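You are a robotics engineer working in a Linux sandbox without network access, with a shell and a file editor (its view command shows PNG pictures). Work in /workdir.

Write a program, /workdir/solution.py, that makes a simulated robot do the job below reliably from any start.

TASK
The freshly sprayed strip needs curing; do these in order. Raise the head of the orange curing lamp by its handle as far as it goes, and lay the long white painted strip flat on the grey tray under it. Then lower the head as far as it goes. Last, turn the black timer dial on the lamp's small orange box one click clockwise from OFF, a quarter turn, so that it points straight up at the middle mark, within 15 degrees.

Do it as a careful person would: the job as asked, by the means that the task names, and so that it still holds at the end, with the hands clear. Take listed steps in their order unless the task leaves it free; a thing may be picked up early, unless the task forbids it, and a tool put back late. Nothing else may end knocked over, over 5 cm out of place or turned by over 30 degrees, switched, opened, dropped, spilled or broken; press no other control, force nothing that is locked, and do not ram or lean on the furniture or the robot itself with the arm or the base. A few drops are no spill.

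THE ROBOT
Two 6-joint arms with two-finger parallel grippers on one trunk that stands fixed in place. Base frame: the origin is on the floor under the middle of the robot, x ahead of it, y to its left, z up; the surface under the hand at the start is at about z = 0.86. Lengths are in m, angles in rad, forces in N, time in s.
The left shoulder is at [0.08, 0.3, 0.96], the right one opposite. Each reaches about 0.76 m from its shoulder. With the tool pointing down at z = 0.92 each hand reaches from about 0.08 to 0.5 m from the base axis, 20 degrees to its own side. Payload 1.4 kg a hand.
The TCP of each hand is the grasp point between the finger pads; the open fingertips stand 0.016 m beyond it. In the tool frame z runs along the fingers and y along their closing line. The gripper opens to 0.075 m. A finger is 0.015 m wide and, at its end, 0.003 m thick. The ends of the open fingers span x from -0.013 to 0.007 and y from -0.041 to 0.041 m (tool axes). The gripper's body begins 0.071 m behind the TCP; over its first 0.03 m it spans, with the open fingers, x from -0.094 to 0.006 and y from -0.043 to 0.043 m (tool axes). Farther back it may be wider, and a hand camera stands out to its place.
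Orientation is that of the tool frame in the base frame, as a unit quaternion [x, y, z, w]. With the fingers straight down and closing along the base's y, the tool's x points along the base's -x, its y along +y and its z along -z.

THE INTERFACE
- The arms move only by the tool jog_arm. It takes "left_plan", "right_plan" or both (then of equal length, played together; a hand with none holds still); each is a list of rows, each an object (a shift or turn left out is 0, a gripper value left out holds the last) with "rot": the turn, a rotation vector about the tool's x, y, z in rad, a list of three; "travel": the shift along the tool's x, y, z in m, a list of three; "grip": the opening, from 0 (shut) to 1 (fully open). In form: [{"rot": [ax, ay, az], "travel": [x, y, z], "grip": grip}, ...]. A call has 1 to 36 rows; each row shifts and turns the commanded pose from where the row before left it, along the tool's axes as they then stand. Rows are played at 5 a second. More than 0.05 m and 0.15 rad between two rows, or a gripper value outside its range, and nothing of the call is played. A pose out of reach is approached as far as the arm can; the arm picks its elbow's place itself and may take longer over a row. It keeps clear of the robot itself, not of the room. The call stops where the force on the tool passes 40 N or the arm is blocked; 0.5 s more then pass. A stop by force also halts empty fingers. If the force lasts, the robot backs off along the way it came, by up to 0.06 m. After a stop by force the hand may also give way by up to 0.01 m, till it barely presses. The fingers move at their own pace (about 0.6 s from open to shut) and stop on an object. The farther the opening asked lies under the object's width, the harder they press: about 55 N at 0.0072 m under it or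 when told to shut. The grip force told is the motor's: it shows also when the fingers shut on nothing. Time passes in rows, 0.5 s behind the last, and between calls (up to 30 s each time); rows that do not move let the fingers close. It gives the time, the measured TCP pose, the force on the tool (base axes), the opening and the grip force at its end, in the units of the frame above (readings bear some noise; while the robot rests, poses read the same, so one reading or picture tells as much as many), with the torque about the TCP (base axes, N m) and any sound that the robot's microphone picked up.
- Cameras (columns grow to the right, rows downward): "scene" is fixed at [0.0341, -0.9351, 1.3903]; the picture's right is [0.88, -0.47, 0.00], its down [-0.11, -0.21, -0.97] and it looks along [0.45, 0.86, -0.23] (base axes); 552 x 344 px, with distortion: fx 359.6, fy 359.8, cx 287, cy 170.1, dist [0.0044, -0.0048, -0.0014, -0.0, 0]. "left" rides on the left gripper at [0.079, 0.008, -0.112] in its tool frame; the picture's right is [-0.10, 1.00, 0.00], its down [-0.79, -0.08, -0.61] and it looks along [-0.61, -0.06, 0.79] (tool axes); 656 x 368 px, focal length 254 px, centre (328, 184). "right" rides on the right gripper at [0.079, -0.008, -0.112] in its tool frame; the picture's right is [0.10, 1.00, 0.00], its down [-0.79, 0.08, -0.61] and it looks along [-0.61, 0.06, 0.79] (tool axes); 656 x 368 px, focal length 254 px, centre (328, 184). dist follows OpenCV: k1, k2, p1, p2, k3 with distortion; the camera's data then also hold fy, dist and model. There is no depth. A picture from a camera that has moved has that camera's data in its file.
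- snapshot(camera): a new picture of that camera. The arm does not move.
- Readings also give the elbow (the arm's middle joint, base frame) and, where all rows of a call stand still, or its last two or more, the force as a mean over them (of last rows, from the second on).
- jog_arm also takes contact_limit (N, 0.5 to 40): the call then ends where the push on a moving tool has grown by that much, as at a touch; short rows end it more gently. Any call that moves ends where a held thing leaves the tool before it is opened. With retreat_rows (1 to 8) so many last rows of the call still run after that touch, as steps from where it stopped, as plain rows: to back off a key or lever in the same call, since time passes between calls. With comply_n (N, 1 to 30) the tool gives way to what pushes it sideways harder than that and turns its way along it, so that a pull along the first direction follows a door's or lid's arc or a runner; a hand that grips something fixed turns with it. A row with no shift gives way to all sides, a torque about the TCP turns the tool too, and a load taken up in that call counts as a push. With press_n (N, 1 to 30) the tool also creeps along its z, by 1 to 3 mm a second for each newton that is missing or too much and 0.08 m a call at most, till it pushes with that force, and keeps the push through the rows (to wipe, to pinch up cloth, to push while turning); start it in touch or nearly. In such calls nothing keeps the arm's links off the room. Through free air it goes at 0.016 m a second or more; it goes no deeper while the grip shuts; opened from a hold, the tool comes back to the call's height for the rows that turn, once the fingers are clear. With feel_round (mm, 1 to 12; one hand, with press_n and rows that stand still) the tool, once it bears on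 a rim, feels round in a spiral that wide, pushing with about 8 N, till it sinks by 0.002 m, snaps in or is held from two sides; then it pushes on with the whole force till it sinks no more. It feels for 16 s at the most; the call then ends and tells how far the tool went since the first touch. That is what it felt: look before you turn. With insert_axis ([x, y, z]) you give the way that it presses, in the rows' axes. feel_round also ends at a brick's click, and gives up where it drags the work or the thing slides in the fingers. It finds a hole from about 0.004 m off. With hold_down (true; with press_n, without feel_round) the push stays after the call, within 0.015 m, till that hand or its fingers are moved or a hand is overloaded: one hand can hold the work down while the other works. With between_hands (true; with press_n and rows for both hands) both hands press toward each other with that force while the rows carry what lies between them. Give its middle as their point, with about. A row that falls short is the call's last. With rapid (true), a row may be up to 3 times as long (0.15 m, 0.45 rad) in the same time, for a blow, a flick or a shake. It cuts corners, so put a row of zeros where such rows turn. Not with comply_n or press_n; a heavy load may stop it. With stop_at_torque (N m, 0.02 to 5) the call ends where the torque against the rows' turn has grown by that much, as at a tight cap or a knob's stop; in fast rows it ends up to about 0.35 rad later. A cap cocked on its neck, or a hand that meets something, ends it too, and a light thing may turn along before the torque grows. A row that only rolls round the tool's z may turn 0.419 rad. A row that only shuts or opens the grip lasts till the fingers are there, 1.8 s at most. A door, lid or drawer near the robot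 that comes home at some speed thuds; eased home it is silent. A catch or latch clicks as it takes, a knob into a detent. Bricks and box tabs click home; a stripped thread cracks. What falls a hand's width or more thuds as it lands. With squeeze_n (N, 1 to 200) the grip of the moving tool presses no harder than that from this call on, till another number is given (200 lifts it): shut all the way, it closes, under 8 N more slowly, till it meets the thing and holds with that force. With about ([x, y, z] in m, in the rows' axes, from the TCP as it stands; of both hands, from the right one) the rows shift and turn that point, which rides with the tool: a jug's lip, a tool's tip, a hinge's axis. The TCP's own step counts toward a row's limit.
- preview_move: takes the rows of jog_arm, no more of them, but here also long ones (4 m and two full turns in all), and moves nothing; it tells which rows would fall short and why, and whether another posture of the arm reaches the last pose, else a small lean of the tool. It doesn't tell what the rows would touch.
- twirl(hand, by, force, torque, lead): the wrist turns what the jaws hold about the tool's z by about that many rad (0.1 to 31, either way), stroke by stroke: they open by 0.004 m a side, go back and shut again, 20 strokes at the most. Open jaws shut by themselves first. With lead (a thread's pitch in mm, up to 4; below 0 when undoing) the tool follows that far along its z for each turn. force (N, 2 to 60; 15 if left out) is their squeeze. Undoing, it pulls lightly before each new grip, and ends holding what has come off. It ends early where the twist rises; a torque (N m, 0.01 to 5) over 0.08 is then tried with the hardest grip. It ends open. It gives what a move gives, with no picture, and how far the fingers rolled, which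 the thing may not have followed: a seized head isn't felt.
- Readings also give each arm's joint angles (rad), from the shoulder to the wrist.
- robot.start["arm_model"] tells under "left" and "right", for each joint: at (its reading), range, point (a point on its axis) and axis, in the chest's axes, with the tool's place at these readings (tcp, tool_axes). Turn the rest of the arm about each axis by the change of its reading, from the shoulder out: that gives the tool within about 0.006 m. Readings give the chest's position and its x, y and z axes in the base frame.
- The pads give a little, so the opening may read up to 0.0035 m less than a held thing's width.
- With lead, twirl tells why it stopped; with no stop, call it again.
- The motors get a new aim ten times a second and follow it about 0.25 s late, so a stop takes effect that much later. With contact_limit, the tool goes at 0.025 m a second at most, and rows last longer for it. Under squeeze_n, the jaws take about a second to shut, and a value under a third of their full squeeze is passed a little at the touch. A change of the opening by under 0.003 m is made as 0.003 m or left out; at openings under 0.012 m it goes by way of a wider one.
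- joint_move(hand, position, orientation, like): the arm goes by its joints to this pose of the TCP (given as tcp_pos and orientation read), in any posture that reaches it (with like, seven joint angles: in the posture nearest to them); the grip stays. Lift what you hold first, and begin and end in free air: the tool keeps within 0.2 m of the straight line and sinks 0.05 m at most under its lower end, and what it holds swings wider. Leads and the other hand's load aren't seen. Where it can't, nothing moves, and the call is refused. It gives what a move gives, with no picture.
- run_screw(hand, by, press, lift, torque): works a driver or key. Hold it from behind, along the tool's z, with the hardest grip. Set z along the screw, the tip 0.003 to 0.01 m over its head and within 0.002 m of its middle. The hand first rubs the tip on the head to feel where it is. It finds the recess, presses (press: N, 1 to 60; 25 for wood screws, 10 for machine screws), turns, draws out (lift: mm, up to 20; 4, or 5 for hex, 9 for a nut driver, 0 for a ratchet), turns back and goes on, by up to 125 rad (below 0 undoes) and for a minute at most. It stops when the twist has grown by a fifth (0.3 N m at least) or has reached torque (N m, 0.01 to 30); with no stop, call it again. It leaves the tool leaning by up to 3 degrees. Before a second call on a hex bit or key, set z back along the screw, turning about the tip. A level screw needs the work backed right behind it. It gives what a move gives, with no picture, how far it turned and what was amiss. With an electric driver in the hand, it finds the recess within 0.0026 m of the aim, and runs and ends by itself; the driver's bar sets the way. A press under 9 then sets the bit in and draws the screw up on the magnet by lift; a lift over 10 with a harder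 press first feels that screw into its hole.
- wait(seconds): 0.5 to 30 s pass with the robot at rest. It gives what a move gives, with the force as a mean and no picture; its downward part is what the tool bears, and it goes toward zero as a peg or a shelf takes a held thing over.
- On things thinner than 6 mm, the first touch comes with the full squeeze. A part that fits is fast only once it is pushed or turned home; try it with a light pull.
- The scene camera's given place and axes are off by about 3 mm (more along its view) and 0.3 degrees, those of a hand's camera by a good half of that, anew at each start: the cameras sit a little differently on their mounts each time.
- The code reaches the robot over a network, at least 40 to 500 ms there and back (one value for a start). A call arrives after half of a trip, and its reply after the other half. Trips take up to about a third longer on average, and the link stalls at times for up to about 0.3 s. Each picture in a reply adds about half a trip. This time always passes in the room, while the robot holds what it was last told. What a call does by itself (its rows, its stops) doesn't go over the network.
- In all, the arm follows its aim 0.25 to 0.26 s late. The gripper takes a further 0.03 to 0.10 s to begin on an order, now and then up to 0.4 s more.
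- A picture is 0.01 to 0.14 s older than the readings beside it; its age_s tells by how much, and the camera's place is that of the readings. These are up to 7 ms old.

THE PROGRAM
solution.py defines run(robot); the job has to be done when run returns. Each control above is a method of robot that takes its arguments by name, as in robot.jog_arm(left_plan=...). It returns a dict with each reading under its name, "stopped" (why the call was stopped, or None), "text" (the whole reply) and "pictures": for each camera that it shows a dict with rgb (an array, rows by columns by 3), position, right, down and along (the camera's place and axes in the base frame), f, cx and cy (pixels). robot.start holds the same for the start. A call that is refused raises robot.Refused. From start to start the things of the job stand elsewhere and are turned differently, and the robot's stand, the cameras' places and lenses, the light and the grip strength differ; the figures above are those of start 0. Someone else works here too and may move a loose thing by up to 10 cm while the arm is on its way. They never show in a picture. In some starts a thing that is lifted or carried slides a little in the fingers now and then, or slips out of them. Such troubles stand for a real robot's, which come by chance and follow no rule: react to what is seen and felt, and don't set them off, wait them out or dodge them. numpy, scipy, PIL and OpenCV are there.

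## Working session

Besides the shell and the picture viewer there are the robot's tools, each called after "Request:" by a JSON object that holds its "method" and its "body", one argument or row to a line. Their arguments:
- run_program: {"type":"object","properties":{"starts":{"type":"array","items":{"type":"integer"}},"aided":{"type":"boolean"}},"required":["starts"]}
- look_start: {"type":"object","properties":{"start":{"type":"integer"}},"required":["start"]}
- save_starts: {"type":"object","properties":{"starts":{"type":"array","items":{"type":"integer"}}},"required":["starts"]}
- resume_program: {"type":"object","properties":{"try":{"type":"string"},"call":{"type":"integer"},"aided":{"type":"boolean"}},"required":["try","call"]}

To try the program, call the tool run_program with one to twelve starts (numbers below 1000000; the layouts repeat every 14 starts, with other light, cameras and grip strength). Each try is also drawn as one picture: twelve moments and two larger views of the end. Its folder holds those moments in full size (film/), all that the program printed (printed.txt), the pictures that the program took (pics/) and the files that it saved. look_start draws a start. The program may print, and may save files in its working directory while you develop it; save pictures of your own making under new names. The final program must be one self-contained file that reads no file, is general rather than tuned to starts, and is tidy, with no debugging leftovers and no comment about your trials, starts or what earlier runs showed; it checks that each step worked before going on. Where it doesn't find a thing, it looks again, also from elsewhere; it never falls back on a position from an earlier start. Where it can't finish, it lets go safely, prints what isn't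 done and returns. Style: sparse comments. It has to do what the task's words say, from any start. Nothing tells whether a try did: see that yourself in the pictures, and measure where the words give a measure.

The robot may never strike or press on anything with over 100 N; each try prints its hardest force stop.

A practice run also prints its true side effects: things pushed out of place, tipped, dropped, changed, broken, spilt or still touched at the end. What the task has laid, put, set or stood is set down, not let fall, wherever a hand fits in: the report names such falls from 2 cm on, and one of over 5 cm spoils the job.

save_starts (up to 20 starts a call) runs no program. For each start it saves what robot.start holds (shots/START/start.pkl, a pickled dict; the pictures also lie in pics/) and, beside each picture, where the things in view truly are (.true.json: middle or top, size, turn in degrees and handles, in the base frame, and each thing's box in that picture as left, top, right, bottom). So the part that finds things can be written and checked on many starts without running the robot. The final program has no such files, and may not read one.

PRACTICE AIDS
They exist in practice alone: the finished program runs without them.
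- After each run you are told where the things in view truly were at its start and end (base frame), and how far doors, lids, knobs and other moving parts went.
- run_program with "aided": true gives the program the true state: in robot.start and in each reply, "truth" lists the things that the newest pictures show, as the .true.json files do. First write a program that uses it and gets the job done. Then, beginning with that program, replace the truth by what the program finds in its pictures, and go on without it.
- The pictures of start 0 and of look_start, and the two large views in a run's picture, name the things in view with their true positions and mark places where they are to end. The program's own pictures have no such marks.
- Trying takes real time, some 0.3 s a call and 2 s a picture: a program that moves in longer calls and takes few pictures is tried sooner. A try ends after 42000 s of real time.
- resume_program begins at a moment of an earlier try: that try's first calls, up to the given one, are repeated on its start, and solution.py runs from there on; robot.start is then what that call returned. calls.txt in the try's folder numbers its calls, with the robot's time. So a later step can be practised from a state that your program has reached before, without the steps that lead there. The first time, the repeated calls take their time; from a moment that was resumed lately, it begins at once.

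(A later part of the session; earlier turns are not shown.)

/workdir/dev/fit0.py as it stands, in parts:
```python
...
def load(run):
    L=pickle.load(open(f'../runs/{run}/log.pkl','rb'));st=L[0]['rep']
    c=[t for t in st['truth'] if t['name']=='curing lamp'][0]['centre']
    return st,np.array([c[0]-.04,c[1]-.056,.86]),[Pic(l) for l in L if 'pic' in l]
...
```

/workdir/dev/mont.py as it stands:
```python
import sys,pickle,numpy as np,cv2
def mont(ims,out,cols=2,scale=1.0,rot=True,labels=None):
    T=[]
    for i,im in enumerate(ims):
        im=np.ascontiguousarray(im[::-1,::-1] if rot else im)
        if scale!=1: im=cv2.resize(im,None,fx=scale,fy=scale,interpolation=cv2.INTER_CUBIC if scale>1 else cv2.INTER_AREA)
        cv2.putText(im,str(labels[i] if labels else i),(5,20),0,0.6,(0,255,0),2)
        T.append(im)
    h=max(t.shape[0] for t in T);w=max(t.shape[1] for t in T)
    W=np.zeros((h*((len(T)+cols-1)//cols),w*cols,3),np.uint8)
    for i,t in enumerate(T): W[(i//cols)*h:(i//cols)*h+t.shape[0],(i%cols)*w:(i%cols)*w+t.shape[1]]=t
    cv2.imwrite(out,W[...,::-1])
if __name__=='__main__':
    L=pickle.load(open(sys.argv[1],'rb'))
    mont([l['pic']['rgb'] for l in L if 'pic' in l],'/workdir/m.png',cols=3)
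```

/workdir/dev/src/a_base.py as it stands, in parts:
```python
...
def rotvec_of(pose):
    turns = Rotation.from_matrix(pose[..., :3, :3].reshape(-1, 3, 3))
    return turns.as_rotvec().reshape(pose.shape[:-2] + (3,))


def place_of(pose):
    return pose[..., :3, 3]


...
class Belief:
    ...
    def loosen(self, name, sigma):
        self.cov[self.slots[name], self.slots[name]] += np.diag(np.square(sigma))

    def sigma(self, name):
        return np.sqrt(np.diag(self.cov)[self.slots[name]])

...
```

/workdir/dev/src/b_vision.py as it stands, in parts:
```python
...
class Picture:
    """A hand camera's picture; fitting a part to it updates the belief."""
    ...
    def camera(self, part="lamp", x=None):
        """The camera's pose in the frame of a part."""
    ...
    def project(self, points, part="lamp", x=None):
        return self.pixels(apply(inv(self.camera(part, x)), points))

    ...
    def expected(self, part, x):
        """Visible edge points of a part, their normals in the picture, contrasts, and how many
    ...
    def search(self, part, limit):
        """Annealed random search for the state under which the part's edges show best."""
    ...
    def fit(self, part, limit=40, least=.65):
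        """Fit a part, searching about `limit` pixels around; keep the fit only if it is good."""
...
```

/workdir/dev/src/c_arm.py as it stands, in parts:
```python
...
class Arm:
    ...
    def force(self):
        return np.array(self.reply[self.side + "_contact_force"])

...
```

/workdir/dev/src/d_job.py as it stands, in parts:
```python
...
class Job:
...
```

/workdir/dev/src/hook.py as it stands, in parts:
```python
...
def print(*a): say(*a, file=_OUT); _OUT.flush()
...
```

```bash
cd /workdir && cat dev/show.py; cat dev/plan1.py; cat dev/replay.py; ls runs/013_start11; ls shots | head -30
```

```text
import pickle,sys,numpy as np,cv2
sys.path.insert(0,'/workdir/dev')
from mont import mont
import glob
run=sorted(glob.glob('/workdir/runs/'+sys.argv[1]))[-1]
P=pickle.load(open(run+'/log.pkl','rb'))['pics']
idx=[int(a) for a in sys.argv[2:]] or list(range(len(P)))
ims=[]
for i in idx:
    im=P[i]['pic']['rgb'].copy()
    for part,px,ag,_ in P[i]['dbg']:
        for u,g in zip(px,ag): cv2.circle(im,tuple((u*16).round().astype(int)),18,(0,255,0) if g else (255,0,255),-1,cv2.LINE_AA,4)
    ims.append(im)
mont(ims,'/workdir/m.png',cols=2 if len(idx)<=4 else 3 if len(idx)<=12 else 4,scale=1 if len(idx)<=6 else .8 if len(idx)<=12 else .6,labels=idx)
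import pickle,sys,time,numpy as np,cv2
exec(''.join(open(f'/workdir/dev/src/{n}.py').read() for n in('a_base','b_vision','c_arm','d_job')))
np.set_printoptions(precision=0,suppress=True,linewidth=170)
class Rb: pass
rb=Rb();rb.start=pickle.load(open('../shots/9/start.pkl','rb'))
def mk(X,Y,s,floor=0):
    j=Job(rb);b=j.belief;b.reset('mixer',(-.177,.59),[.001]*2);b.reset('bench',-.24,[.001]);b.reset('lamp',(X,Y,.86,0),[.001]*4);b.reset('head',0,[.001])
    b.reset('strip',(s[0],s[1],floor+.0095,np.radians(s[2]),0,0),[.001]*6);return j
def xyz(p): return np.r_[place_of(p)[:2]*1000,np.degrees(np.arctan2(p[1,0],p[0,0]))]
def check(j,arm):
    t=time.time();strip,hold,goal=j.plan_carry(arm);t1=time.time();route=j.plan_route(arm,hold,strip,goal);t2=time.time()
    fine=between(route[:-1],route[1:],np.arange(4)/4).reshape(-1,4,4);H=fine@hold
    sol=j.belief.solids();sol.pop('bench');rim=apply(fine,STRIP_RIM)
    print(arm.side[0],xyz(strip),'off %.0f tilt %.0f'%(hold[0,3]*1000,np.degrees(np.arccos(-hold[2,2]))),'goal',xyz(goal),'grip clr %.0f slack %.0f'%(arm.clearances(strip@hold,.075,UNDERFOOT).min()*1000,arm.slack(strip@hold)*1000),
      'route: hand %.0f slack %.0f strip %.0f edge %.0f'%(arm.clearances(H,.066,UNDERFOOT).min()*1000,arm.slack(H).min()*1000,min(distance(rim,b).min() for b in sol.values())*1000,(fine[:,0,3].min()+.24)*1000),'%.1f %.1fs'%(t1-t,t2-t1))
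    return goal
S=[(.64,-.22,-.089,.457,-40),(.59,-.22,-.105,.46,3),(.69,-.17,-.09,.427,-10),(.64,-.17,-.108,.473,33),(.69,-.22,-.138,.46,15),(.64,-.22,-.022,.454,17),(.69,-.22,-.047,.471,-6),(.59,-.17,-.09,.444,35),(.69,-.22,-.003,.435,13),(.69,-.22,-.06,.374,6),(.69,-.22,.06,.44,13),(.69,-.22,.09,.44,13),(.69,-.17,-.2,.46,15),(.69,-.17,-.215,.3,-90)]
if __name__=='__main__':
  for X,Y,*s in S:
    print(X,Y,end=' ');j=mk(X,Y,s);g=check(j,j.left);v=xyz(g);j=mk(X,Y,(v[0]/1000,v[1]/1000,v[2]));print('          ',end=' ');check(j,j.right)
import pickle,sys,time,numpy as np,cv2
exec(''.join(open(f'/workdir/dev/src/{n}.py').read() for n in('a_base','b_vision','c_arm')).replace("        surprise = (x - prior) @ information @ (x - prior)\n","        surprise = (x - prior) @ information @ (x - prior)\n        self.__dict__.setdefault('dbg',[]).append((part,pixels,agree,surprise))\n"))
np.set_printoptions(precision=2,suppress=True,linewidth=170)
from mont import mont
def newbelief():
    b=Belief()
    b.reset('lamp',0,(1,1,1,1));b.reset('head',.05,[.035]);b.reset('strip',0,[1]*6);b.reset('mixer',(-.15,.57),[.04,.04]);b.reset('bench',-.23,[.03]);b.reset('play',0,[.001]*9)
    return b
def draw(pic):
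    im=np.clip(pic.rgb,0,255).astype(np.uint8).copy()
    for part,px,ag,_ in getattr(pic,'dbg',[]):
        for u,g in zip(px,ag): cv2.circle(im,tuple((u*16).round().astype(int)),20,(0,255,0) if g else (255,0,255),-1,cv2.LINE_AA,4)
    return im
class Rb: pass
if __name__=='__main__':
  for run in sys.argv[1:]:
    L=pickle.load(open(f'../runs/{run}/log.pkl','rb'));rb=Rb();rb.start=L[0]['rep'];b=newbelief()
    A={s:Arm(rb,s,b) for s in('left','right')};T={t['name']:t for t in rb.start['truth']};c=T['curing lamp']['centre'];O=np.array([c[0]-.04,c[1]-.056,.86])
    print(run,O,np.array(T['sprayed toe strip']['centre'])-O,T['sprayed toe strip']['yaw']);ims=[]
    for i,l in enumerate([l for l in L if 'pic' in l]):
        t0=time.time();a=A[l['side']];a.reply=l['rep'];pic=Picture(a,l['pic']);r=''
        if i in(0,16): r+='F' if pic.fit('fingers') else 'f'
        r+='L' if (pic.find_lamp(.86) if i==0 else pic.fit('lamp')) else 'l'
        if 4<=i<=9: r+='H' if pic.fit('head') else 'h'
        if i in(0,16,19,20): r+='B' if pic.fit('bench') else 'b'
        if i in(16,): r+='M' if pic.fit('mixer') else 'm'
        if i in(16,19,20,21,22,23): r+='S' if pic.find_strip() else 's'
        ims.append(draw(pic))
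        print(i,r,' '.join('%s %.2f/%d/%.0f'%(d[0],d[2].mean(),len(d[2]),d[3]) for d in getattr(pic,'dbg',[])),'| %.1fs'%(time.time()-t0),(b['lamp'][:3]-O)*1000,b['head']*1000,b['bench']*1000,b['mixer']*1000,(b['strip'][:3]*1000,np.degrees(b['strip'][3]).round(1)) if 'S' in r else '')
    for s in A: print(s,np.degrees(b[s+' joints']),b[s+' shift']*1000,b[s+' camera']*1000)
    mont([ims[i] for i in(0,3,4,5,6,11,16,19,20,21,22,23) if i<len(ims)],'../m.png',cols=3)
calls.txt
dev.txt
film
film.png
log.pkl
pics
printed.txt
solution.py
0
1
10
11
12
13
2
3
4
5
6
7
8
9
```

```bash
cd /workdir/dev && python3 show.py '013_start11' 6 7 && python3 - <<'E'
import pickle,numpy as np
L=pickle.load(open('../runs/013_start11/log.pkl','rb'))['log']
for l in L:
    if l['side']=='left' and 86<l['rep']['time_s']<97: print(l['rep']['time_s'], np.round(l['rep']['left_joint angles'],2), l['rep']['text'][:420].replace('\n',' | '));print()
E
```

```text
87.1 [0.2  1.   0.   0.51 1.04 1.78 0.41] time_s: 87.1 | left_tcp_pos: [0.6356, 0.2021, 0.9527] | left_orientation: [-0.132, 0.943, 0.007, 0.305] | left_contact_force: [-12.7, 3.3, -4.6] | left_wrist_torque: [-0.05, -0.08, -0.03] | left_grip_width: 0.075 | left_gripper_force: 0.0 | left_joint angles: [0.197, 1.004, 0.0, 0.513, 1.037, 1.777, 0.414] | left_elbow: [0.2978, 0.2521, 1.102] | right_tcp_pos: [0.2893, -0.2511, 1.0802] | right_orientation: [-0.002, 0.966, -0.002, 0.257]

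89.0 [0.2  1.12 0.   0.35 1.1  1.79 0.42] time_s: 89.0 | left_tcp_pos: [0.6432, 0.1997, 0.9395] | left_orientation: [-0.133, 0.944, 0.015, 0.302] | left_contact_force: [-7.3, 1.9, -0.8] | left_wrist_torque: [-0.04, -0.11, -0.02] | left_grip_width: 0.075 | left_gripper_force: 0.0 | left_joint angles: [0.202, 1.115, 0.0, 0.346, 1.103, 1.791, 0.415] | left_elbow: [0.3122, 0.2481, 1.0759] | left hand out of reach, approached as far as the arm can: row 1 (row 1: the arm can't take

89.8 [0.2  1.13 0.   0.3  1.12 1.79 0.42] time_s: 89.8 | left_tcp_pos: [0.6445, 0.1993, 0.944] | left_orientation: [-0.133, 0.942, 0.012, 0.306] | left_contact_force: [-1.1, 0.4, 1.1] | left_wrist_torque: [0.0, 0.0, -0.02] | left_grip_width: 0.075 | left_gripper_force: 0.1 | left_joint angles: [0.202, 1.129, 0.0, 0.302, 1.121, 1.791, 0.415] | left_elbow: [0.3128, 0.2478, 1.0732] | left hand out of reach, approached as far as the arm can: row 1 (row 1: the arm can't take that 

90.7 [0.2  1.12 0.   0.32 1.1  1.79 0.42] time_s: 90.7 | left_tcp_pos: [0.6453, 0.1994, 0.942] | left_orientation: [-0.133, 0.942, 0.012, 0.306] | left_contact_force: [-0.6, -0.3, 0.0] | left_wrist_torque: [0.04, 0.01, -0.02] | left_grip_width: 0.075 | left_gripper_force: 0.1 | left_joint angles: [0.202, 1.122, 0.0, 0.325, 1.105, 1.791, 0.415] | left_elbow: [0.3129, 0.2479, 1.0738] | left hand out of reach, approached as far as the arm can: row 1 (row 1: the arm can't take th

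91.5 [0.2  1.12 0.   0.35 1.09 1.79 0.42] time_s: 91.5 | left_tcp_pos: [0.6451, 0.1992, 0.9356] | left_orientation: [-0.133, 0.944, 0.014, 0.302] | left_contact_force: [0.5, 0.4, 1.2] | left_wrist_torque: [0.02, 0.08, -0.02] | left_grip_width: 0.075 | left_gripper_force: 0.1 | left_joint angles: [0.202, 1.124, 0.0, 0.347, 1.093, 1.791, 0.415] | left_elbow: [0.3129, 0.2479, 1.0738] | left hand out of reach, approached as far as the arm can: row 1 (row 1: the arm can't take tha

92.3 [0.2  1.14 0.   0.32 1.1  1.79 0.42] time_s: 92.3 | left_tcp_pos: [0.6469, 0.1986, 0.9352] | left_orientation: [-0.135, 0.943, 0.013, 0.305] | left_contact_force: [0.4, -0.4, 0.3] | left_wrist_torque: [0.0, 0.01, -0.03] | left_grip_width: 0.075 | left_gripper_force: 0.1 | left_joint angles: [0.202, 1.136, 0.0, 0.325, 1.096, 1.792, 0.421] | left_elbow: [0.314, 0.248, 1.0709] | left hand out of reach, approached as far as the arm can: row 1 (row 1: the arm can't take that 

93.3 [0.2  1.14 0.   0.32 1.1  1.79 0.42] time_s: 93.3 | left_tcp_pos: [0.6468, 0.1986, 0.935] | left_orientation: [-0.135, 0.943, 0.013, 0.305] | left_contact_force: [-1.9, 0.6, 0.2] | left_wrist_torque: [-0.05, -0.04, -0.05] | left_grip_width: 0.075 | left_gripper_force: 0.1 | left_joint angles: [0.202, 1.138, 0.0, 0.325, 1.096, 1.792, 0.421] | left_elbow: [0.314, 0.248, 1.0709] | right_tcp_pos: [0.2892, -0.2511, 1.08] | right_orientation: [-0.002, 0.966, -0.002, 0.257] | right

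94.1 [0.2  1.14 0.   0.34 1.09 1.79 0.42] time_s: 94.1 | left_tcp_pos: [0.6469, 0.1984, 0.9315] | left_orientation: [-0.135, 0.944, 0.014, 0.302] | left_contact_force: [1.0, 0.8, 0.6] | left_wrist_torque: [0.02, 0.03, -0.03] | left_grip_width: 0.075 | left_gripper_force: 0.1 | left_joint angles: [0.204, 1.136, 0.0, 0.339, 1.089, 1.792, 0.421] | left_elbow: [0.314, 0.248, 1.0709] | left hand out of reach, approached as far as the arm can: row 1 (row 1: the arm can't take that 

95.3 [0.2  1.14 0.   0.34 1.09 1.79 0.42] time_s: 95.3 | left_tcp_pos: [0.6468, 0.1984, 0.9313] | left_orientation: [-0.135, 0.944, 0.014, 0.302] | left_contact_force: [0.1, 0.0, 0.2] | left_mean force: [1.14, 0.06, 0.51] | left_wrist_torque: [0.02, 0.03, -0.05] | left_grip_width: 0.075 | left_gripper_force: 0.0 | left_joint angles: [0.204, 1.136, 0.0, 0.339, 1.089, 1.792, 0.421] | left_elbow: [0.314, 0.248, 1.0709] | right_tcp_pos: [0.2892, -0.2511, 1.08] | right_orientation: [-

96.2 [0.2  1.14 0.   0.35 1.09 1.79 0.42] time_s: 96.2 | left_tcp_pos: [0.6463, 0.1982, 0.9293] | left_orientation: [-0.135, 0.944, 0.015, 0.3] | left_contact_force: [2.8, -0.3, -1.4] | left_wrist_torque: [-0.01, -0.03, -0.09] | left_grip_width: 0.075 | left_gripper_force: 0.1 | left_joint angles: [0.204, 1.136, 0.0, 0.347, 1.086, 1.792, 0.421] | left_elbow: [0.3141, 0.247, 1.0711] | left hand out of reach, approached as far as the arm can: row 1 (row 1: the arm can't take th
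```

View /workdir/m.png

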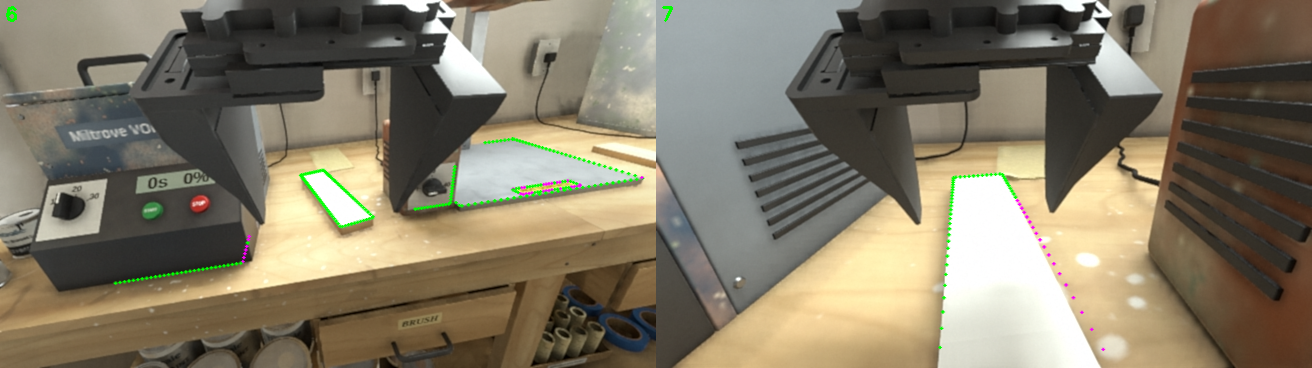

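```bash
cd /workdir/dev && python3 - <<'E'
import pickle,numpy as np
L=pickle.load(open('../runs/013_start11/log.pkl','rb'))['log']
for l in L:
    t=l['rep']['text']
    if 'out of reach' in t:
        i=t.index('out of reach'); print(l['rep']['time_s'], t[i-12:].split('\n')[0][:600]);print()
        if l['rep']['time_s']>90: break
print(L[-1]['rep'].keys())
print(L[-1]['rep']['text'])
import json
s=pickle.load(open('../shots/9/start.pkl','rb'));print(s['arm_model']['left'])
E
```

```text
89.0 ]

89.8 ]

90.7 ]

dict_keys(['stopped', 'text', 'time_s', 'left_tcp_pos', 'left_orientation', 'left_contact_force', 'left_wrist_torque', 'left_grip_width', 'left_gripper_force', 'left_joint angles', 'left_elbow', 'right_tcp_pos', 'right_orientation', 'right_contact_force', 'right_wrist_torque', 'right_grip_width', 'right_gripper_force', 'right_joint angles', 'right_elbow', "left joints allow a turn about the tool's z of", 'chest position', 'chest axes', 'stops so far', 'truth'])
time_s: 325.5
left_tcp_pos: [0.25, 0.2678, 1.0563]
left_orientation: [0.009, 0.964, -0.006, 0.265]
left_contact_force: [0.4, 0.6, -3.7]
left_wrist_torque: [-0.02, -0.05, -0.02]
left_grip_width: 0.075
left_gripper_force: 0.1
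left_joint angles: [0.208, -0.567, 0.0, 1.957, 1.222, 1.662, 0.166]
left_elbow: [-0.059, 0.3248, 1.1829]
right_tcp_pos: [0.289, -0.2512, 1.0796]
right_orientation: [0.0, 0.966, -0.001, 0.258]
right_contact_force: [0.9, 0.5, 0.7]
right_wrist_torque: [-0.02, 0.02, -0.03]
right_grip_width: 0.0447
right_gripper_force: 0.1
right_joint angles: [0.26, -0.368, 0.0, 1.754, 1.25, 1.702, 0.227]
right_elbow: [-0.0118, -0.3189, 1.206]
left joints allow a turn about the tool's z of: [2.443, -2.094]
chest position: [0.0001, -0.0001, 0.96]
chest axes: [[1.0, 0.0, 0.0], [0.0, 1.0, 0.0], [0.0, 0.0, 1.0]]
stops so far: 11, the hardest at 40 N
{'at': [-0.00471, 0.46513, 0.0, 1.62333, 1.05174, 1.56382, -0.00489], 'range': [[-2.58309, 3.01942], [-1.53589, 2.05949], [0.0, 0.0], [0.03491, 3.05433], [-1.53589, 1.53589], [0.03491, 3.10669], [-2.05949, 2.05949]], 'point': [[0.06, 0.3, -0.0409], [0.08, 0.3001, 0.0], [0.08, 0.3001, 0.0], [0.1984, 0.3006, 0.2359], [0.441, 0.3018, 0.1668], [0.4806, 0.302, 0.0929], [0.4412, 0.3015, 0.0575]], 'axis': [[0.0, 0.0, -1.0], [-0.0047, 1.0, 0.0], [0.0, 0.0, 0.0], [-0.0047, 1.0, 0.0], [-0.0047, 1.0, 0.0], [1.0, 0.0047, 0.0014], [-0.0015, 0.0071, 1.0]], 'slides': [False, False, False, False, False, False, False], 'tcp': [0.3974, 0.3006, -0.0735], 'tool_axes': [[-1.0, 0.0003, -0.0015], [0.0003, 1.0, -0.0071], [0.0015, -0.0071, -1.0]]}
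```

```bash
cd /workdir/dev && python3 - <<'E'
import pickle,numpy as np
L=pickle.load(open('../runs/013_start11/log.pkl','rb'))['log']
for l in L:
    t=l['rep']['text']
    if 'out of reach' in t and 88<l['rep']['time_s']<90:
        print([x for x in t.split('\n') if 'out of reach' in x]); print([k for k in l['rep'] if 'reach' in k], l['rep']['stopped'])
import glob
for f in sorted(glob.glob('../runs/01[1-3]*/log.pkl')):
    L=pickle.load(open(f,'rb'))['log']
    print(f,[(l['rep']['time_s']) for l in L if 'out of reach' in l['rep']['text']])
E
```

```text
["left hand out of reach, approached as far as the arm can: row 1 (row 1: the arm can't take that pose from this posture; short by 0.01 m and 0.0 rad)"]
['left hand out of reach, approached as far as the arm can'] None
["left hand out of reach, approached as far as the arm can: row 1 (row 1: the arm can't take that pose from this posture; short by 0.008 m and 0.0 rad)"]
['left hand out of reach, approached as far as the arm can'] None
../runs/011_start2/log.pkl []
../runs/012_start2/log.pkl [200.2, 203.4, 221.1, 222.0, 222.9, 223.8, 224.7, 225.6, 227.5, 228.4, 229.3, 230.2, 231.3, 232.2, 234.1, 235.0, 235.9, 236.8, 237.6, 238.5, 239.4, 240.3, 241.2, 242.2, 243.1, 243.9, 244.8, 245.7, 246.6, 266.7, 269.9, 286.6, 287.5, 288.4, 289.2, 290.1, 291.1, 292.8, 293.7, 294.6, 295.4, 296.5, 297.6, 299.3, 300.2, 301.1, 301.9, 302.8, 303.7, 304.6, 305.5, 306.3, 307.2, 308.1, 309.0, 309.9, 310.8, 311.6, 316.3, 319.4, 320.3, 326.3, 327.9, 328.8, 329.6, 330.5, 331.4, 332.3, 333.9, 334.8, 335.6, 336.5, 337.4, 338.4, 340.4, 341.5, 342.4, 343.2, 344.1, 345.0, 345.9, 346.8, 347.7, 348.6, 349.4, 350.3, 351.2, 352.1, 353.0, 372.2, 375.6, 392.9, 393.8, 394.7, 395.8, 396.6, 397.6, 399.5, 400.3, 401.2, 402.1, 403.0, 403.9, 405.6, 406.7, 407.6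, 408.5, 409.4, 410.3, 411.2, 412.1, 413.0, 413.9, 414.8, 415.7, 416.6, 417.4, 418.3, 437.9, 441.1, 458.2, 459.1, 460.0, 460.9, 461.8, 462.6, 464.3, 465.2, 466.1, 467.0, 467.9, 468.7, 470.4, 471.3, 472.2, 473.2, 474.2, 475.1, 476.1, 477.0, 477.9, 478.7, 479.8, 481.1, 481.9, 482.8, 483.7, 488.4]
../runs/013_start11/log.pkl [89.0, 89.8, 90.7, 91.5, 92.3, 94.1, 96.2]
../runs/013_start9/log.pkl []
```

```bash
cd /workdir/dev && cat > refit.py <<'E'
import pickle,sys,time,glob,numpy as np,cv2
src=''.join(open(f'/workdir/dev/src/{n}.py').read() for n in('a_base','b_vision','c_arm','d_job'))
k="        surprise = (x - prior) @ information @ (x - prior)\n"
exec(src.replace(k,k+"        self.__dict__.setdefault('dbg',[]).append((part,pixels,agree,surprise))\n"))
np.set_printoptions(precision=1,suppress=True,linewidth=170)
from mont import mont
class Rb: pass
def load(run):
    return pickle.load(open(sorted(glob.glob('/workdir/runs/'+run))[-1]+'/log.pkl','rb'))['pics']
def at(P,i):
    rb=Rb();rb.start=P[0]['rep'];j=Job(rb);d=P[i];b=j.belief
    arm=getattr(j,d['side']);arm.reply=d['rep'];b.x,b.cov,b.slots=d['x'].copy(),d['cov'].copy(),dict(d['slots'])
    return j,arm,Picture(arm,d['pic'])
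def dots(im,px,col,r=18):
    for u in px: cv2.circle(im,tuple((u*16).round().astype(int)),r,col,-1,cv2.LINE_AA,4)
def overlay(pic,part,x,im,col):
    p=pic.expected(part,x)[0];dots(im,pic.project(p,part,x),col)
E
cat > t1.py <<'E'
from refit import *
P=load('013_start11');ims=[]
for rep in range(4):
    j,arm,pic=at(P,7);b=j.belief
    b.loosen("strip", (.002, .002, 0, .01, 0, 0))
    im=P[7]['pic']['rgb'].copy();overlay(pic,'strip',b.x,im,(255,0,0))
    x=pic.search('strip',20);overlay(pic,'strip',x,im,(0,0,255))
    print('prior',place_of(pic.camera('strip'))*1000,'search',place_of(pic.camera('strip',x))*1000)
    r=pic.fit('strip',20,.75);print(r,pic.dbg[-1][2].mean(),pic.dbg[-1][3],place_of(pic.camera('strip'))*1000,np.degrees(b['left joints']),b['left shift']*1000)
    overlay(pic,'strip',b.x,im,(0,200,0));ims.append(im)
j,arm,pic=at(P,7);print(np.degrees(j.belief['left joints']),np.degrees(j.belief.sigma('left joints')))
mont(ims,'/workdir/m.png',cols=2)
E
python3 t1.py
```

```text
prior [-180.4    9.1  127.7] search [-197.9   15.1  113.2]
True 0.7272727272727273 26.43247972329075 [-189.7   17.1  108.1] [-0.5  3.3 -0.4 -1.4  0.9  3.2] [-1.6  2.8 -7.4]
prior [-180.4    9.1  127.7] search [-191.1   15.1  112.2]
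True 0.7272727272727273 26.40962818127019 [-189.7   17.1  108.1] [-0.5  3.3 -0.4 -1.4  0.9  3.2] [-1.6  2.8 -7.4]
prior [-180.4    9.1  127.7] search [-193.4   15.5  111.2]
True 0.7272727272727273 26.415969206047034 [-189.7   17.1  108.1] [-0.5  3.3 -0.4 -1.4  0.9  3.2] [-1.6  2.8 -7.4]
prior [-180.4    9.1  127.7] search [-196.2   14.   112.4]
True 0.7272727272727273 26.433164531553334 [-189.7   17.2  108.1] [-0.5  3.3 -0.4 -1.4  0.9  3.2] [-1.6  2.8 -7.4]
[-0.1 -0.3  0.3  1.5  1.1  2.9] [0.8 0.7 1.  1.1 0.4 0.8]
```

View /workdir/m.png

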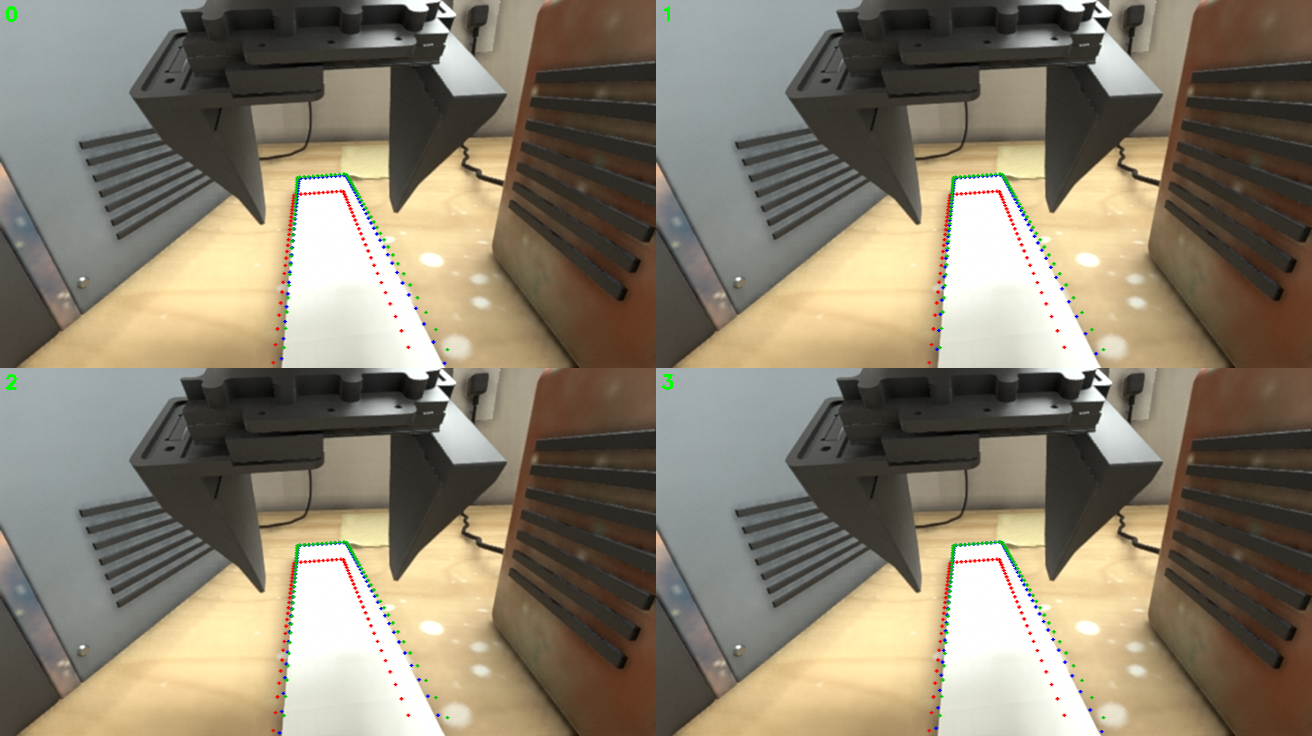

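```bash
cd /workdir/dev && cat > t2.py <<'E'
from refit import *
P=load('013_start11');ims=[]
T={t['name']:t for t in P[0]['rep']['truth']};print(T['sprayed toe strip'],T['curing lamp']['centre'])
for i in (7,9,11,13):
    j,arm,pic=at(P,i);b=j.belief
    im=P[i]['pic']['rgb'].copy();overlay(pic,'strip',b.x,im,(255,0,0))
    c0=pic.camera('strip')
    b.loosen("play", [.0]*3+[.03]*3+[.015]*3)
    r=pic.fit('strip',40,.5)
    c1=pic.camera('strip')
    print(i,r,pic.dbg[-1][2].mean(),'prior',place_of(c0)*1000,'free',place_of(c1)*1000,'rot',np.degrees(rotvec_of(c1@inv(c0))),np.round(arm.reply['left_joint angles'],2))
    overlay(pic,'strip',b.x,im,(0,200,0));ims.append(im)
mont(ims,'/workdir/m.png',cols=2)
E
python3 t2.py; cat cal.py cal2.py cal3.py | head -80
```

```text
{'name': 'sprayed toe strip', 'centre': [0.687, 0.215, 0.869], 'size': [0.28, 0.066, 0.019], 'yaw': -167.0, 'tilt': 0, 'foot_top_z': [0.86, 0.879]} [0.73, -0.164, 1.127]
7 True 1.0 prior [-180.4    9.1  127.7] free [-183.1   14.3  118.8] rot [ 0.7  2.3 -0.1] [0.2 1.  0.  0.5 1.  1.8 0.4]
9 True 1.0 prior [-228.1   28.   117.8] free [-224.3   26.5  133.2] rot [-0.1 -0.1  0. ] [0.2 0.7 0.  1.1 0.8 1.8 0.4]
11 True 1.0 prior [-229.7   29.2  116. ] free [-225.    26.7  131.6] rot [-0.2  0.1 -0. ] [0.2 0.7 0.  1.1 0.8 1.8 0.4]
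13 True 1.0 prior [-229.2   29.6  118.1] free [-223.9   26.1  133.5] rot [-0.   0.2  0.1] [0.2 0.7 0.  1.1 0.8 1.8 0.4]
from fit0 import *
from scipy.optimize import least_squares
fits=pickle.load(open('fits2.pkl','rb'))
runs=['004_start11','004_start9','004_start6','004_start2','003_start0']
def grav(K,q):
    p,R,P,A=K.fk(q,True)
    m=[(1,(P[1]+P[2])/2,1.2),(2,(P[2]+P[3])/2,.9),(3,P[4],.45),(4,P[5],.4),(5,p+R@[-.044,0,-.09],.6)]
    return np.array([sum(A[j]@np.cross(c-P[j],[0,0,-9.81*w]) for k,c,w in m if k>=j) for j in range(6)])
sets=[]
for r in runs:
    st,O,pics=load(r)
    for side in('left','right'):
        K=Kin(st,side);S=[]
        for i,pic in enumerate(pics):
            f=fits[r,i]
            if pic.side!=side or f is None or f['q']<.75 or f['n']<60: continue
            p,R,P,A=K.fk(pic.q,True);J=np.vstack([np.cross(A,p-P).T,A.T])
            M=np.zeros((6,6));M[:3,:3]=pic.R;M[3:,3:]=pic.R;cp=pic.R@pic.cp;M[:3,3:]=np.cross(cp,pic.R.T).T
            S.append(dict(i=i,J=J,M=M,x=f['x'],cov=f['cov'],tau=grav(K,pic.q),dp=p-pic.p,dr=logR(R@pic.R.T),R=pic.R,q=pic.q,p=pic.p))
        sets.append((r,side,S))
pickle.dump(sets,open('sets.pkl','wb'))
print('fk vs reading mm',np.abs([s['dp'] for _,_,S in sets for s in S]).max(0)*1000,np.degrees(np.abs([s['dr'] for _,_,S in sets for s in S]).max(0)))
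import numpy as np,pickle
from scipy.optimize import minimize
np.set_printoptions(precision=2,suppress=True,linewidth=170)
sets=pickle.load(open('sets.pkl','rb'))
def design(s,mode):
    A=[s['J'],s['M']];sd=[.035]*6+[.0015]*3+[.003]*3
    if 'g' in mode: A.append(s['J'][:,1:]*s['tau'][1:]);sd+=[.003,.003,.01,.01,.02]
    if 's' in mode: A.append(s['J'][:,3:]*np.tanh(s['tau'][3:]/.05));sd+=[.005]*3
    if 't' in mode: A.append(np.eye(6)[:,:3]);sd+=[.005]*3
    if 'r' in mode: A.append(np.eye(6)[:,3:5]);sd+=[.005]*2
    if 'k' in mode: A.append(s['J']*(s['q']-[0,.5,1.6,.6,1.57,0]));sd+=[.01]*6
    return np.hstack(A),np.array(sd)
def solve(S,mode,N):
    A=[design(s,mode)[0] for s in S];sd=design(S[0],mode)[1];W=[np.linalg.inv(s['cov']+N(s)) for s in S]
    H=np.diag(sd**-2)+sum(a.T@w@a for a,w in zip(A,W));b=sum(a.T@w@s['x'] for a,w,s in zip(A,W,S));th=np.linalg.solve(H,b)
    r=[s['x']-a@th for a,s in zip(A,S)]
    nll=sum(x@w@x-np.linalg.slogdet(w)[1] for x,w in zip(r,W))+((th/sd)**2).sum()+np.linalg.slogdet(H)[1]+2*np.log(sd).sum()
    return th,np.array(r),nll
if __name__=='__main__':
  for mode in['','g','s','t','k','gs','gt','gtr','gst']:
    def mk(z): 
        z=np.exp(z);return lambda s:np.diag([z[0]]*3+[z[1]]*3)**2+s['J']@np.diag(z[2:]**2)@s['J'].T
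    o=minimize(lambda z:sum(solve(S,mode,mk(z))[2] for _,_,S in sets),np.log([.001,.002]+[.002]*6),method='L-BFGS-B',options=dict(maxiter=15))
    R=np.vstack([solve(S,mode,mk(o.x))[1] for _,_,S in sets])
    print(mode,round(o.fun),np.exp(o.x)*1000,'res mm',R[:,:3].std(0)*1000,'deg',np.degrees(R[:,3:].std(0)))
    if mode in('','gs'):
        for r,side,S in sets:
            th=solve(S,mode,mk(o.x))[0];print('  ',r,side[0],len(S),np.degrees(th[:6]),th[6:9]*1000,np.degrees(th[9:12]),th[12:]*1000)
from cal2 import *
z=np.array([.3,.6,2.4,.7,.3,.3,.9,.8])/1000
N=lambda s:np.diag([z[0]]*3+[z[1]]*3)**2+s['J']@np.diag(z[2:]**2)@s['J'].T
TH=[]
for r,side,S in sets:
    th=solve(S,'gt',N)[0];TH.append(th);print('  ',r,side[0],len(S),np.degrees(th[:6]),th[6:9]*1000,np.degrees(th[9:12]),th[12:]*1000)
print(np.mean(TH,0)[12:]*1000,np.std(TH,0)[12:]*1000);print(np.mean([s['tau'] for _,_,S in sets for s in S],0),np.std([s['tau'] for _,_,S in sets for s in S],0))
```

View /workdir/m.png

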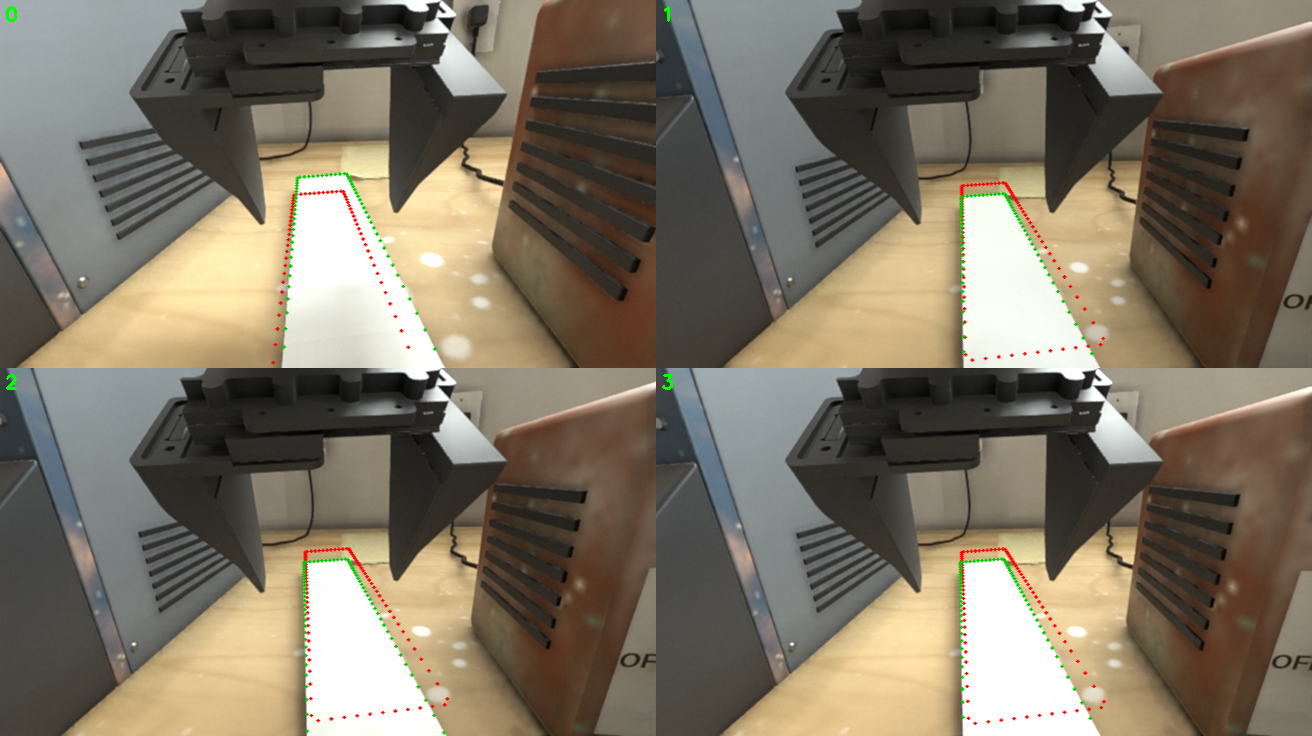

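```bash
cd /workdir/dev && cat > t3.py <<'E'
from refit import *
for run in ('013_start11','013_start9','012_start2'):
  P=load(run);m0={}
  for i in range(min(len(P),22)):
    j,arm,pic=at(P,i);m=m0.setdefault(arm.side,pic.mount);d=inv(m)@pic.mount
    print(run,i,arm.side,'age',P[i]['pic'].get('age_s'),place_of(d)*1000,np.degrees(rotvec_of(d)),np.round(arm.reply[arm.side+'_joint angles'],2),arm.force())
E
python3 t3.py; sed -n 25,40p ../runs/013_start11/calls.txt | cut -c1-200
```

```text
013_start11 0 left age 0.024 [-0. -0.  0.] [-0. -0.  0.] [ 0.   0.5  0.   1.6  1.   1.6 -0. ] [ 0.5 -0.1  0.3]
013_start11 1 right age 0.043 [0. 0. 0.] [0. 0. 0.] [ 0.   0.5  0.   1.6  1.   1.6 -0. ] [ 0.  -0.7  0. ]
013_start11 2 right age 0.04 [ 0.2 -0.3  0.1] [ 0.  -0.  -0.1] [ 0.3 -0.3  0.   1.8  1.2  1.7  0.2] [ 0.  -0.9 -1.9]
013_start11 3 right age 0.03 [-0.3 -0.2  0.4] [-0.   0.   0.1] [ 0.3 -0.2  0.   1.5  0.8  1.9  0.2] [-1.5 -1.4 -3.3]
013_start11 4 right age 0.036 [ 0.1 -1.3  0.7] [-0.   0.1  0. ] [ 0.5  0.4  0.   1.6 -0.9  2.9 -1.9] [-3.4 -2.6 -1.1]
013_start11 5 right age 0.026 [ 0.2 -1.3  0.5] [-0.1  0.   0. ] [ 0.5  0.4  0.   1.4 -0.8  2.9 -1.9] [4.8 2.1 1.7]
013_start11 6 left age 0.051 [-0.1 -0.1  0. ] [-0.1 -0.  -0. ] [ 0.3 -0.4  0.   1.8  1.2  1.7  0.2] [-0.7  0.5 -0.9]
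013_start11 7 left age 0.033 [ 0.2 -0.4 -0.4] [0.3 0.  0.1] [0.2 1.  0.  0.5 1.  1.8 0.4] [-12.7   3.3  -4.6]
013_start11 8 left age 0.037 [-0.2 -0.1  0.3] [-0.   0.  -0.1] [ 0.2 -0.6  0.   2.   1.2  1.7  0.2] [-1.4  0.4 -3. ]
013_start11 9 left age 0.028 [-0.2 -0.1  0.1] [ 0.  -0.1  0. ] [0.2 0.7 0.  1.1 0.8 1.8 0.4] [-6.7  2.5 -1.6]
013_start11 10 left age 0.019 [-0.2  0.   0.1] [ 0.1 -0.  -0.1] [ 0.2 -0.6  0.   1.9  1.2  1.7  0.2] [-1.4  2.  -2.9]
013_start11 11 left age 0.047 [-0.   0.1  0.1] [0. 0. 0.] [0.2 0.7 0.  1.1 0.8 1.8 0.4] [-7.   2.1 -2.3]
013_start11 12 left age 0.045 [ 0.3 -0.2  0.5] [-0.  -0.1  0. ] [ 0.2 -0.6  0.   1.9  1.2  1.7  0.2] [-0.3  2.2 -3.2]
013_start11 13 left age 0.04 [ 0.2  0.  -0.2] [-0.  -0.  -0.1] [0.2 0.7 0.  1.1 0.8 1.8 0.4] [-11.9   2.8  -3.8]
013_start11 14 left age 0.031 [-0.1 -0.4  0. ] [-0.  0. -0.] [ 0.2 -0.6  0.   1.9  1.2  1.7  0.2] [-0.7  1.4 -2.6]
013_start11 15 left age 0.025 [-0.1 -0.3  0.1] [-0.  0. -0.] [0.2 0.7 0.  1.1 0.8 1.8 0.4] [-8.8  1.3 -3.2]
013_start11 16 left age 0.049 [-0.1 -0.1 -0.1] [-0. -0. -0.] [ 0.2 -0.6  0.   2.   1.2  1.7  0.2] [ 0.1  1.2 -2.9]
013_start11 17 left age 0.027 [ 0.1 -0.   0.2] [ 0.1 -0.  -0. ] [0.2 0.7 0.  1.1 0.8 1.8 0.4] [-7.   2.2 -2.6]
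013_start11 18 left age 0.025 [ 0.1 -0.1 -0.2] [-0.  0. -0.] [ 0.2 -0.6  0.   1.9  1.2  1.6  0.2] [-0.1  1.8 -2.2]
013_start11 19 left age 0.033 [-0.2 -0.   0.3] [ 0.   0.1 -0.1] [0.2 0.7 0.  1.1 0.8 1.8 0.4] [-7.3  1.8 -2.3]
013_start11 20 left age 0.031 [-0.2 -0.1  0.1] [-0.  0. -0.] [ 0.2 -0.6  0.   1.9  1.2  1.6  0.1] [-1.5  1.8 -3.1]
013_start11 21 left age 0.028 [ 0.2 -0.8  0. ] [ 0.1 -0.  -0.1] [0.2 0.7 0.  1.1 0.8 1.8 0.4] [-5.2  1.4 -0.3]
013_start9 0 left age 0.119 [-0.  0.  0.] [-0.  0.  0.] [-0.   0.5  0.   1.6  1.1  1.6 -0. ] [-0.1  0.7 -0.4]
013_start9 1 right age 0.111 [ 0. -0.  0.] [0. 0. 0.] [ 0.   0.5  0.   1.6  1.   1.6 -0. ] [0.2 0.9 0. ]
013_start9 2 right age 0.112 [-0.2  0.5  0.2] [0.1 0.1 0.1] [ 0.3 -0.4  0.   1.8  1.2  1.7  0.2] [ 1.  -1.2 -1.3]
013_start9 3 right age 0.108 [0.  0.6 0.4] [0.1 0.1 0.1] [ 0.7 -0.4  0.   1.6  1.   2.2  0.5] [-0.1 -1.4 -1.6]
013_start9 4 right age 0.117 [ 0.3 -0.6  0.8] [-0.   0.1  0.2] [ 0.8  0.1  0.   2.  -1.1  3.  -1.9] [-0.4 -1.1 -1.9]
013_start9 5 right age 0.097 [ 0.1 -0.7  0.4] [-0.   0.1  0.1] [ 0.8  0.   0.   1.8 -0.9  3.  -2. ] [3.9 2.7 1.7]
013_start9 6 left age 0.122 [-0.4 -0.   0.2] [ 0.   0.  -0.1] [ 0.3 -0.4  0.   1.8  1.2  1.7  0.2] [ 1.  -0.4  0.8]
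013_start9 7 left age 0.116 [-0.1 -0.3  0. ] [ 0.  0. -0.] [0.1 0.4 0.  1.4 0.9 1.9 0.7] [-4.9  0.8 -2.8]
013_start9 8 left age 0.099 [-0.2 -0.  -0.1] [ 0.  0. -0.] [0.1 0.5 0.  1.5 0.8 1.9 0.7] [ 0.  -0.4  1.2]
013_start9 9 right age 0.109 [-0.2 -0.1  0.3] [0.  0.1 0.1] [ 0.3 -0.4  0.   1.8  1.2  1.7  0.2] [0.9 0.7 1.3]
013_start9 10 right age 0.107 [ 0.6  0.3 -0.5] [0.1 0.1 0.2] [ 0.5  0.3  0.   1.6  0.9  1.1 -1. ] [-5.  -2.5 -0.9]
013_start9 11 right age 0.108 [ 0.2 -0.3 -0.3] [0.1 0.2 0.2] [ 0.5  0.3  0.   1.7  0.8  1.1 -1. ] [ 1.  -0.4  1.5]
013_start9 12 right age 0.12 [-0.3  0.2  0.3] [0.  0.  0.1] [ 0.3 -0.4  0.   1.8  1.2  1.7  0.2] [-1.1  0.8 -2.1]
013_start9 13 right age 0.123 [-0.7 -0.1  0.2] [-0.   0.2  0.2] [0.4 0.2 0.  1.8 0.5 1.8 0.3] [-2.7 -0.6 -1.4]
013_start9 14 right age 0.103 [-0.4  0.1  0.2] [0.  0.1 0.1] [ 0.3 -0.4  0.   1.8  1.2  1.7  0.2] [-1.5  0.3 -2.2]
013_start9 15 right age 0.116 [0.2 0.3 0.5] [0.  0.1 0.1] [ 0.7 -0.4  0.   1.6  1.   2.2  0.5] [-1.2 -2.6 -3. ]
013_start9 16 right age 0.122 [ 0.3 -1.   0.5] [-0.1 -0.   0.1] [ 0.8 -0.   0.   1.9 -0.9  2.9 -1.9] [-3.7 -4.3 -3.8]
013_start9 17 right age 0.105 [ 0.3 -0.7  0.6] [-0.1  0.   0.1] [ 0.8  0.1  0.   2.2 -1.3  2.9 -2. ] [ 2.5  3.3 -0.2]
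013_start9 18 left age 0.103 [-0.4  0.  -0.1] [-0.   0.1 -0. ] [0.8 0.  0.  2.2 0.1 2.2 0.5] [ 0.5 -0.8  3.1]
013_start9 19 left age 0.127 [ 0.3  0.2 -0.2] [-0.1  0.1 -0. ] [ 0.3  0.3  0.   2.8 -1.4  1.3  1.3] [-2.6  0.   3.4]
013_start9 20 left age 0.096 [-0.1 -0.2  0.1] [ 0.   0.1 -0.1] [0.8 0.  0.  2.3 0.1 2.2 0.5] [ 3.2 -2.7  0.4]
012_start2 0 left age 0.051 [ 0. -0.  0.] [-0. -0.  0.] [ 0.   0.5  0.   1.6  1.   1.6 -0. ] [ 0.1 -1.1 -0.3]
012_start2 1 right age 0.048 [-0. -0.  0.] [ 0.  0. -0.] [ 0.   0.5  0.   1.6  1.   1.6 -0. ] [0.1 0.2 0.1]
012_start2 2 right age 0.044 [-0.2  0.2 -0. ] [0.1 0.  0.1] [ 0.3 -0.3  0.   1.8  1.2  1.7  0.2] [-0.7 -1.2 -1.7]
012_start2 3 right age 0.023 [ 0.2 -0.2  0.1] [0.1 0.  0.1] [ 0.5 -0.1  0.   1.4  0.8  2.   0.3] [-2.6 -2.6 -3.7]
012_start2 4 right age 0.026 [-0.8 -0.1  0.4] [ 0.1 -0.1  0.1] [ 0.6  0.4  0.   1.6 -0.9  2.9 -1.9] [-3.1 -3.2 -1. ]
012_start2 5 right age 0.055 [-0.8  0.   0.4] [-0.  -0.   0.1] [ 0.6  0.4  0.   1.4 -0.8  2.9 -1.9] [4.5 3.2 1.7]
012_start2 6 left age 0.046 [ 0.1 -0.2  0. ] [ 0.1 -0.1 -0.1] [ 0.3 -0.4  0.   1.8  1.2  1.7  0.2] [ 0.2  0.3 -1.6]
012_start2 7 left age 0.032 [-0.1 -0.4  0.1] [ 0. -0.  0.] [ 0.1  0.7  0.   1.   0.9  1.5 -0.1] [-6.2 -0.1 -0.5]
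012_start2 8 left age 0.04 [ 0.1 -0.6 -0. ] [-0.  -0.1 -0. ] [ 0.1  0.7  0.   1.2  0.7  1.5 -0.1] [ 2.1 -0.2 -1.1]
012_start2 9 left age 0.025 [-0.  -0.5 -0.2] [-0.1 -0.1 -0. ] [ 0.1  0.7  0.   1.2  0.7  1.5 -0.1] [1.6 0.4 0.8]
012_start2 10 right age 0.032 [-0.  -0.1 -0. ] [-0.  -0.1  0.1] [ 0.3 -0.4  0.   1.8  1.2  1.7  0.2] [2.3 0.2 3. ]
012_start2 11 right age 0.034 [-0.7  0.3 -0.1] [0.1 0.  0. ] [ 0.4  0.7  0.   1.1  1.1  1.1 -1. ] [-6.5 -2.1 -2.8]
012_start2 12 right age 0.051 [-0.9  0.2  0.3] [0.1 0.1 0.1] [ 0.4  0.7  0.   1.2  1.   1.  -1.1] [-0.2 -0.1  1.6]
012_start2 13 right age 0.042 [-0.9  0.1  0.3] [0.1 0.1 0.1] [ 0.4  0.7  0.   1.2  1.   1.  -1.1] [-0.2 -0.1  1.6]
012_start2 14 right age 0.042 [ 0.4  0.1 -0.1] [ 0.  -0.1  0. ] [ 0.3 -0.4  0.   1.8  1.2  1.7  0.2] [-0.3 -1.6 -2. ]
012_start2 15 right age 0.041 [0.2 0.2 0.1] [ 0.1 -0.   0.1] [0.3 0.3 0.  1.7 0.5 1.8 0.3] [-4.7 -3.3 -0.7]
012_start2 16 right age 0.052 [ 0.5  0.1 -0.2] [ 0.  -0.1  0. ] [ 0.3 -0.4  0.   1.7  1.2  1.7  0.2] [1.8 0.9 3.5]
012_start2 17 right age 0.027 [ 0.5 -1.  -0.2] [0.3 0.2 0.5] [-0.1  1.1  0.   0.3  1.4  1.  -1. ] [-7.7  1.1 -0.6]
012_start2 18 right age 0.036 [-0.1 -0.1 -0.4] [0.  0.  0.2] [ 0.8 -0.1  0.   1.8  1.3  2.   1.1] [0.6 1.9 0.8]
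012_start2 19 right age 0.022 [-0.8  0.4 -0.2] [ 0.1  0.1 -0.1] [-0.1  0.9  0.   0.7  1.1  1.  -1. ] [-12.4   3.3  -3.2]
012_start2 20 right age 0.045 [-1.1  1.6 -0.2] [-0.1 -0.2 -0.4] [-0.1  1.2  0.   0.3  1.4  1.  -1.1] [-1.3  0.4  1.5]
012_start2 21 right age 0.048 [ 0.4 -0.5  0. ] [ 0.  -0.   0.2] [-0.3  1.1  0.   0.4  1.5  1.  -1.4] [ 9.8 -3.2  0.2]
25 46.9 s jog_arm
26 47.9 s jog_arm
27 50.6 s jog_arm
28 51.6 s jog_arm
29 54.7 s jog_arm
30 55.7 s jog_arm
31 58.3 s jog_arm
32 59.3 s jog_arm
33 62.0 s jog_arm
34 63.0 s jog_arm
35 65.6 s jog_arm
36 66.7 s jog_arm
37 68.1 s jog_arm
38 69.3 s jog_arm
39 69.4 s snapshot
40 71.2 s joint_move
```

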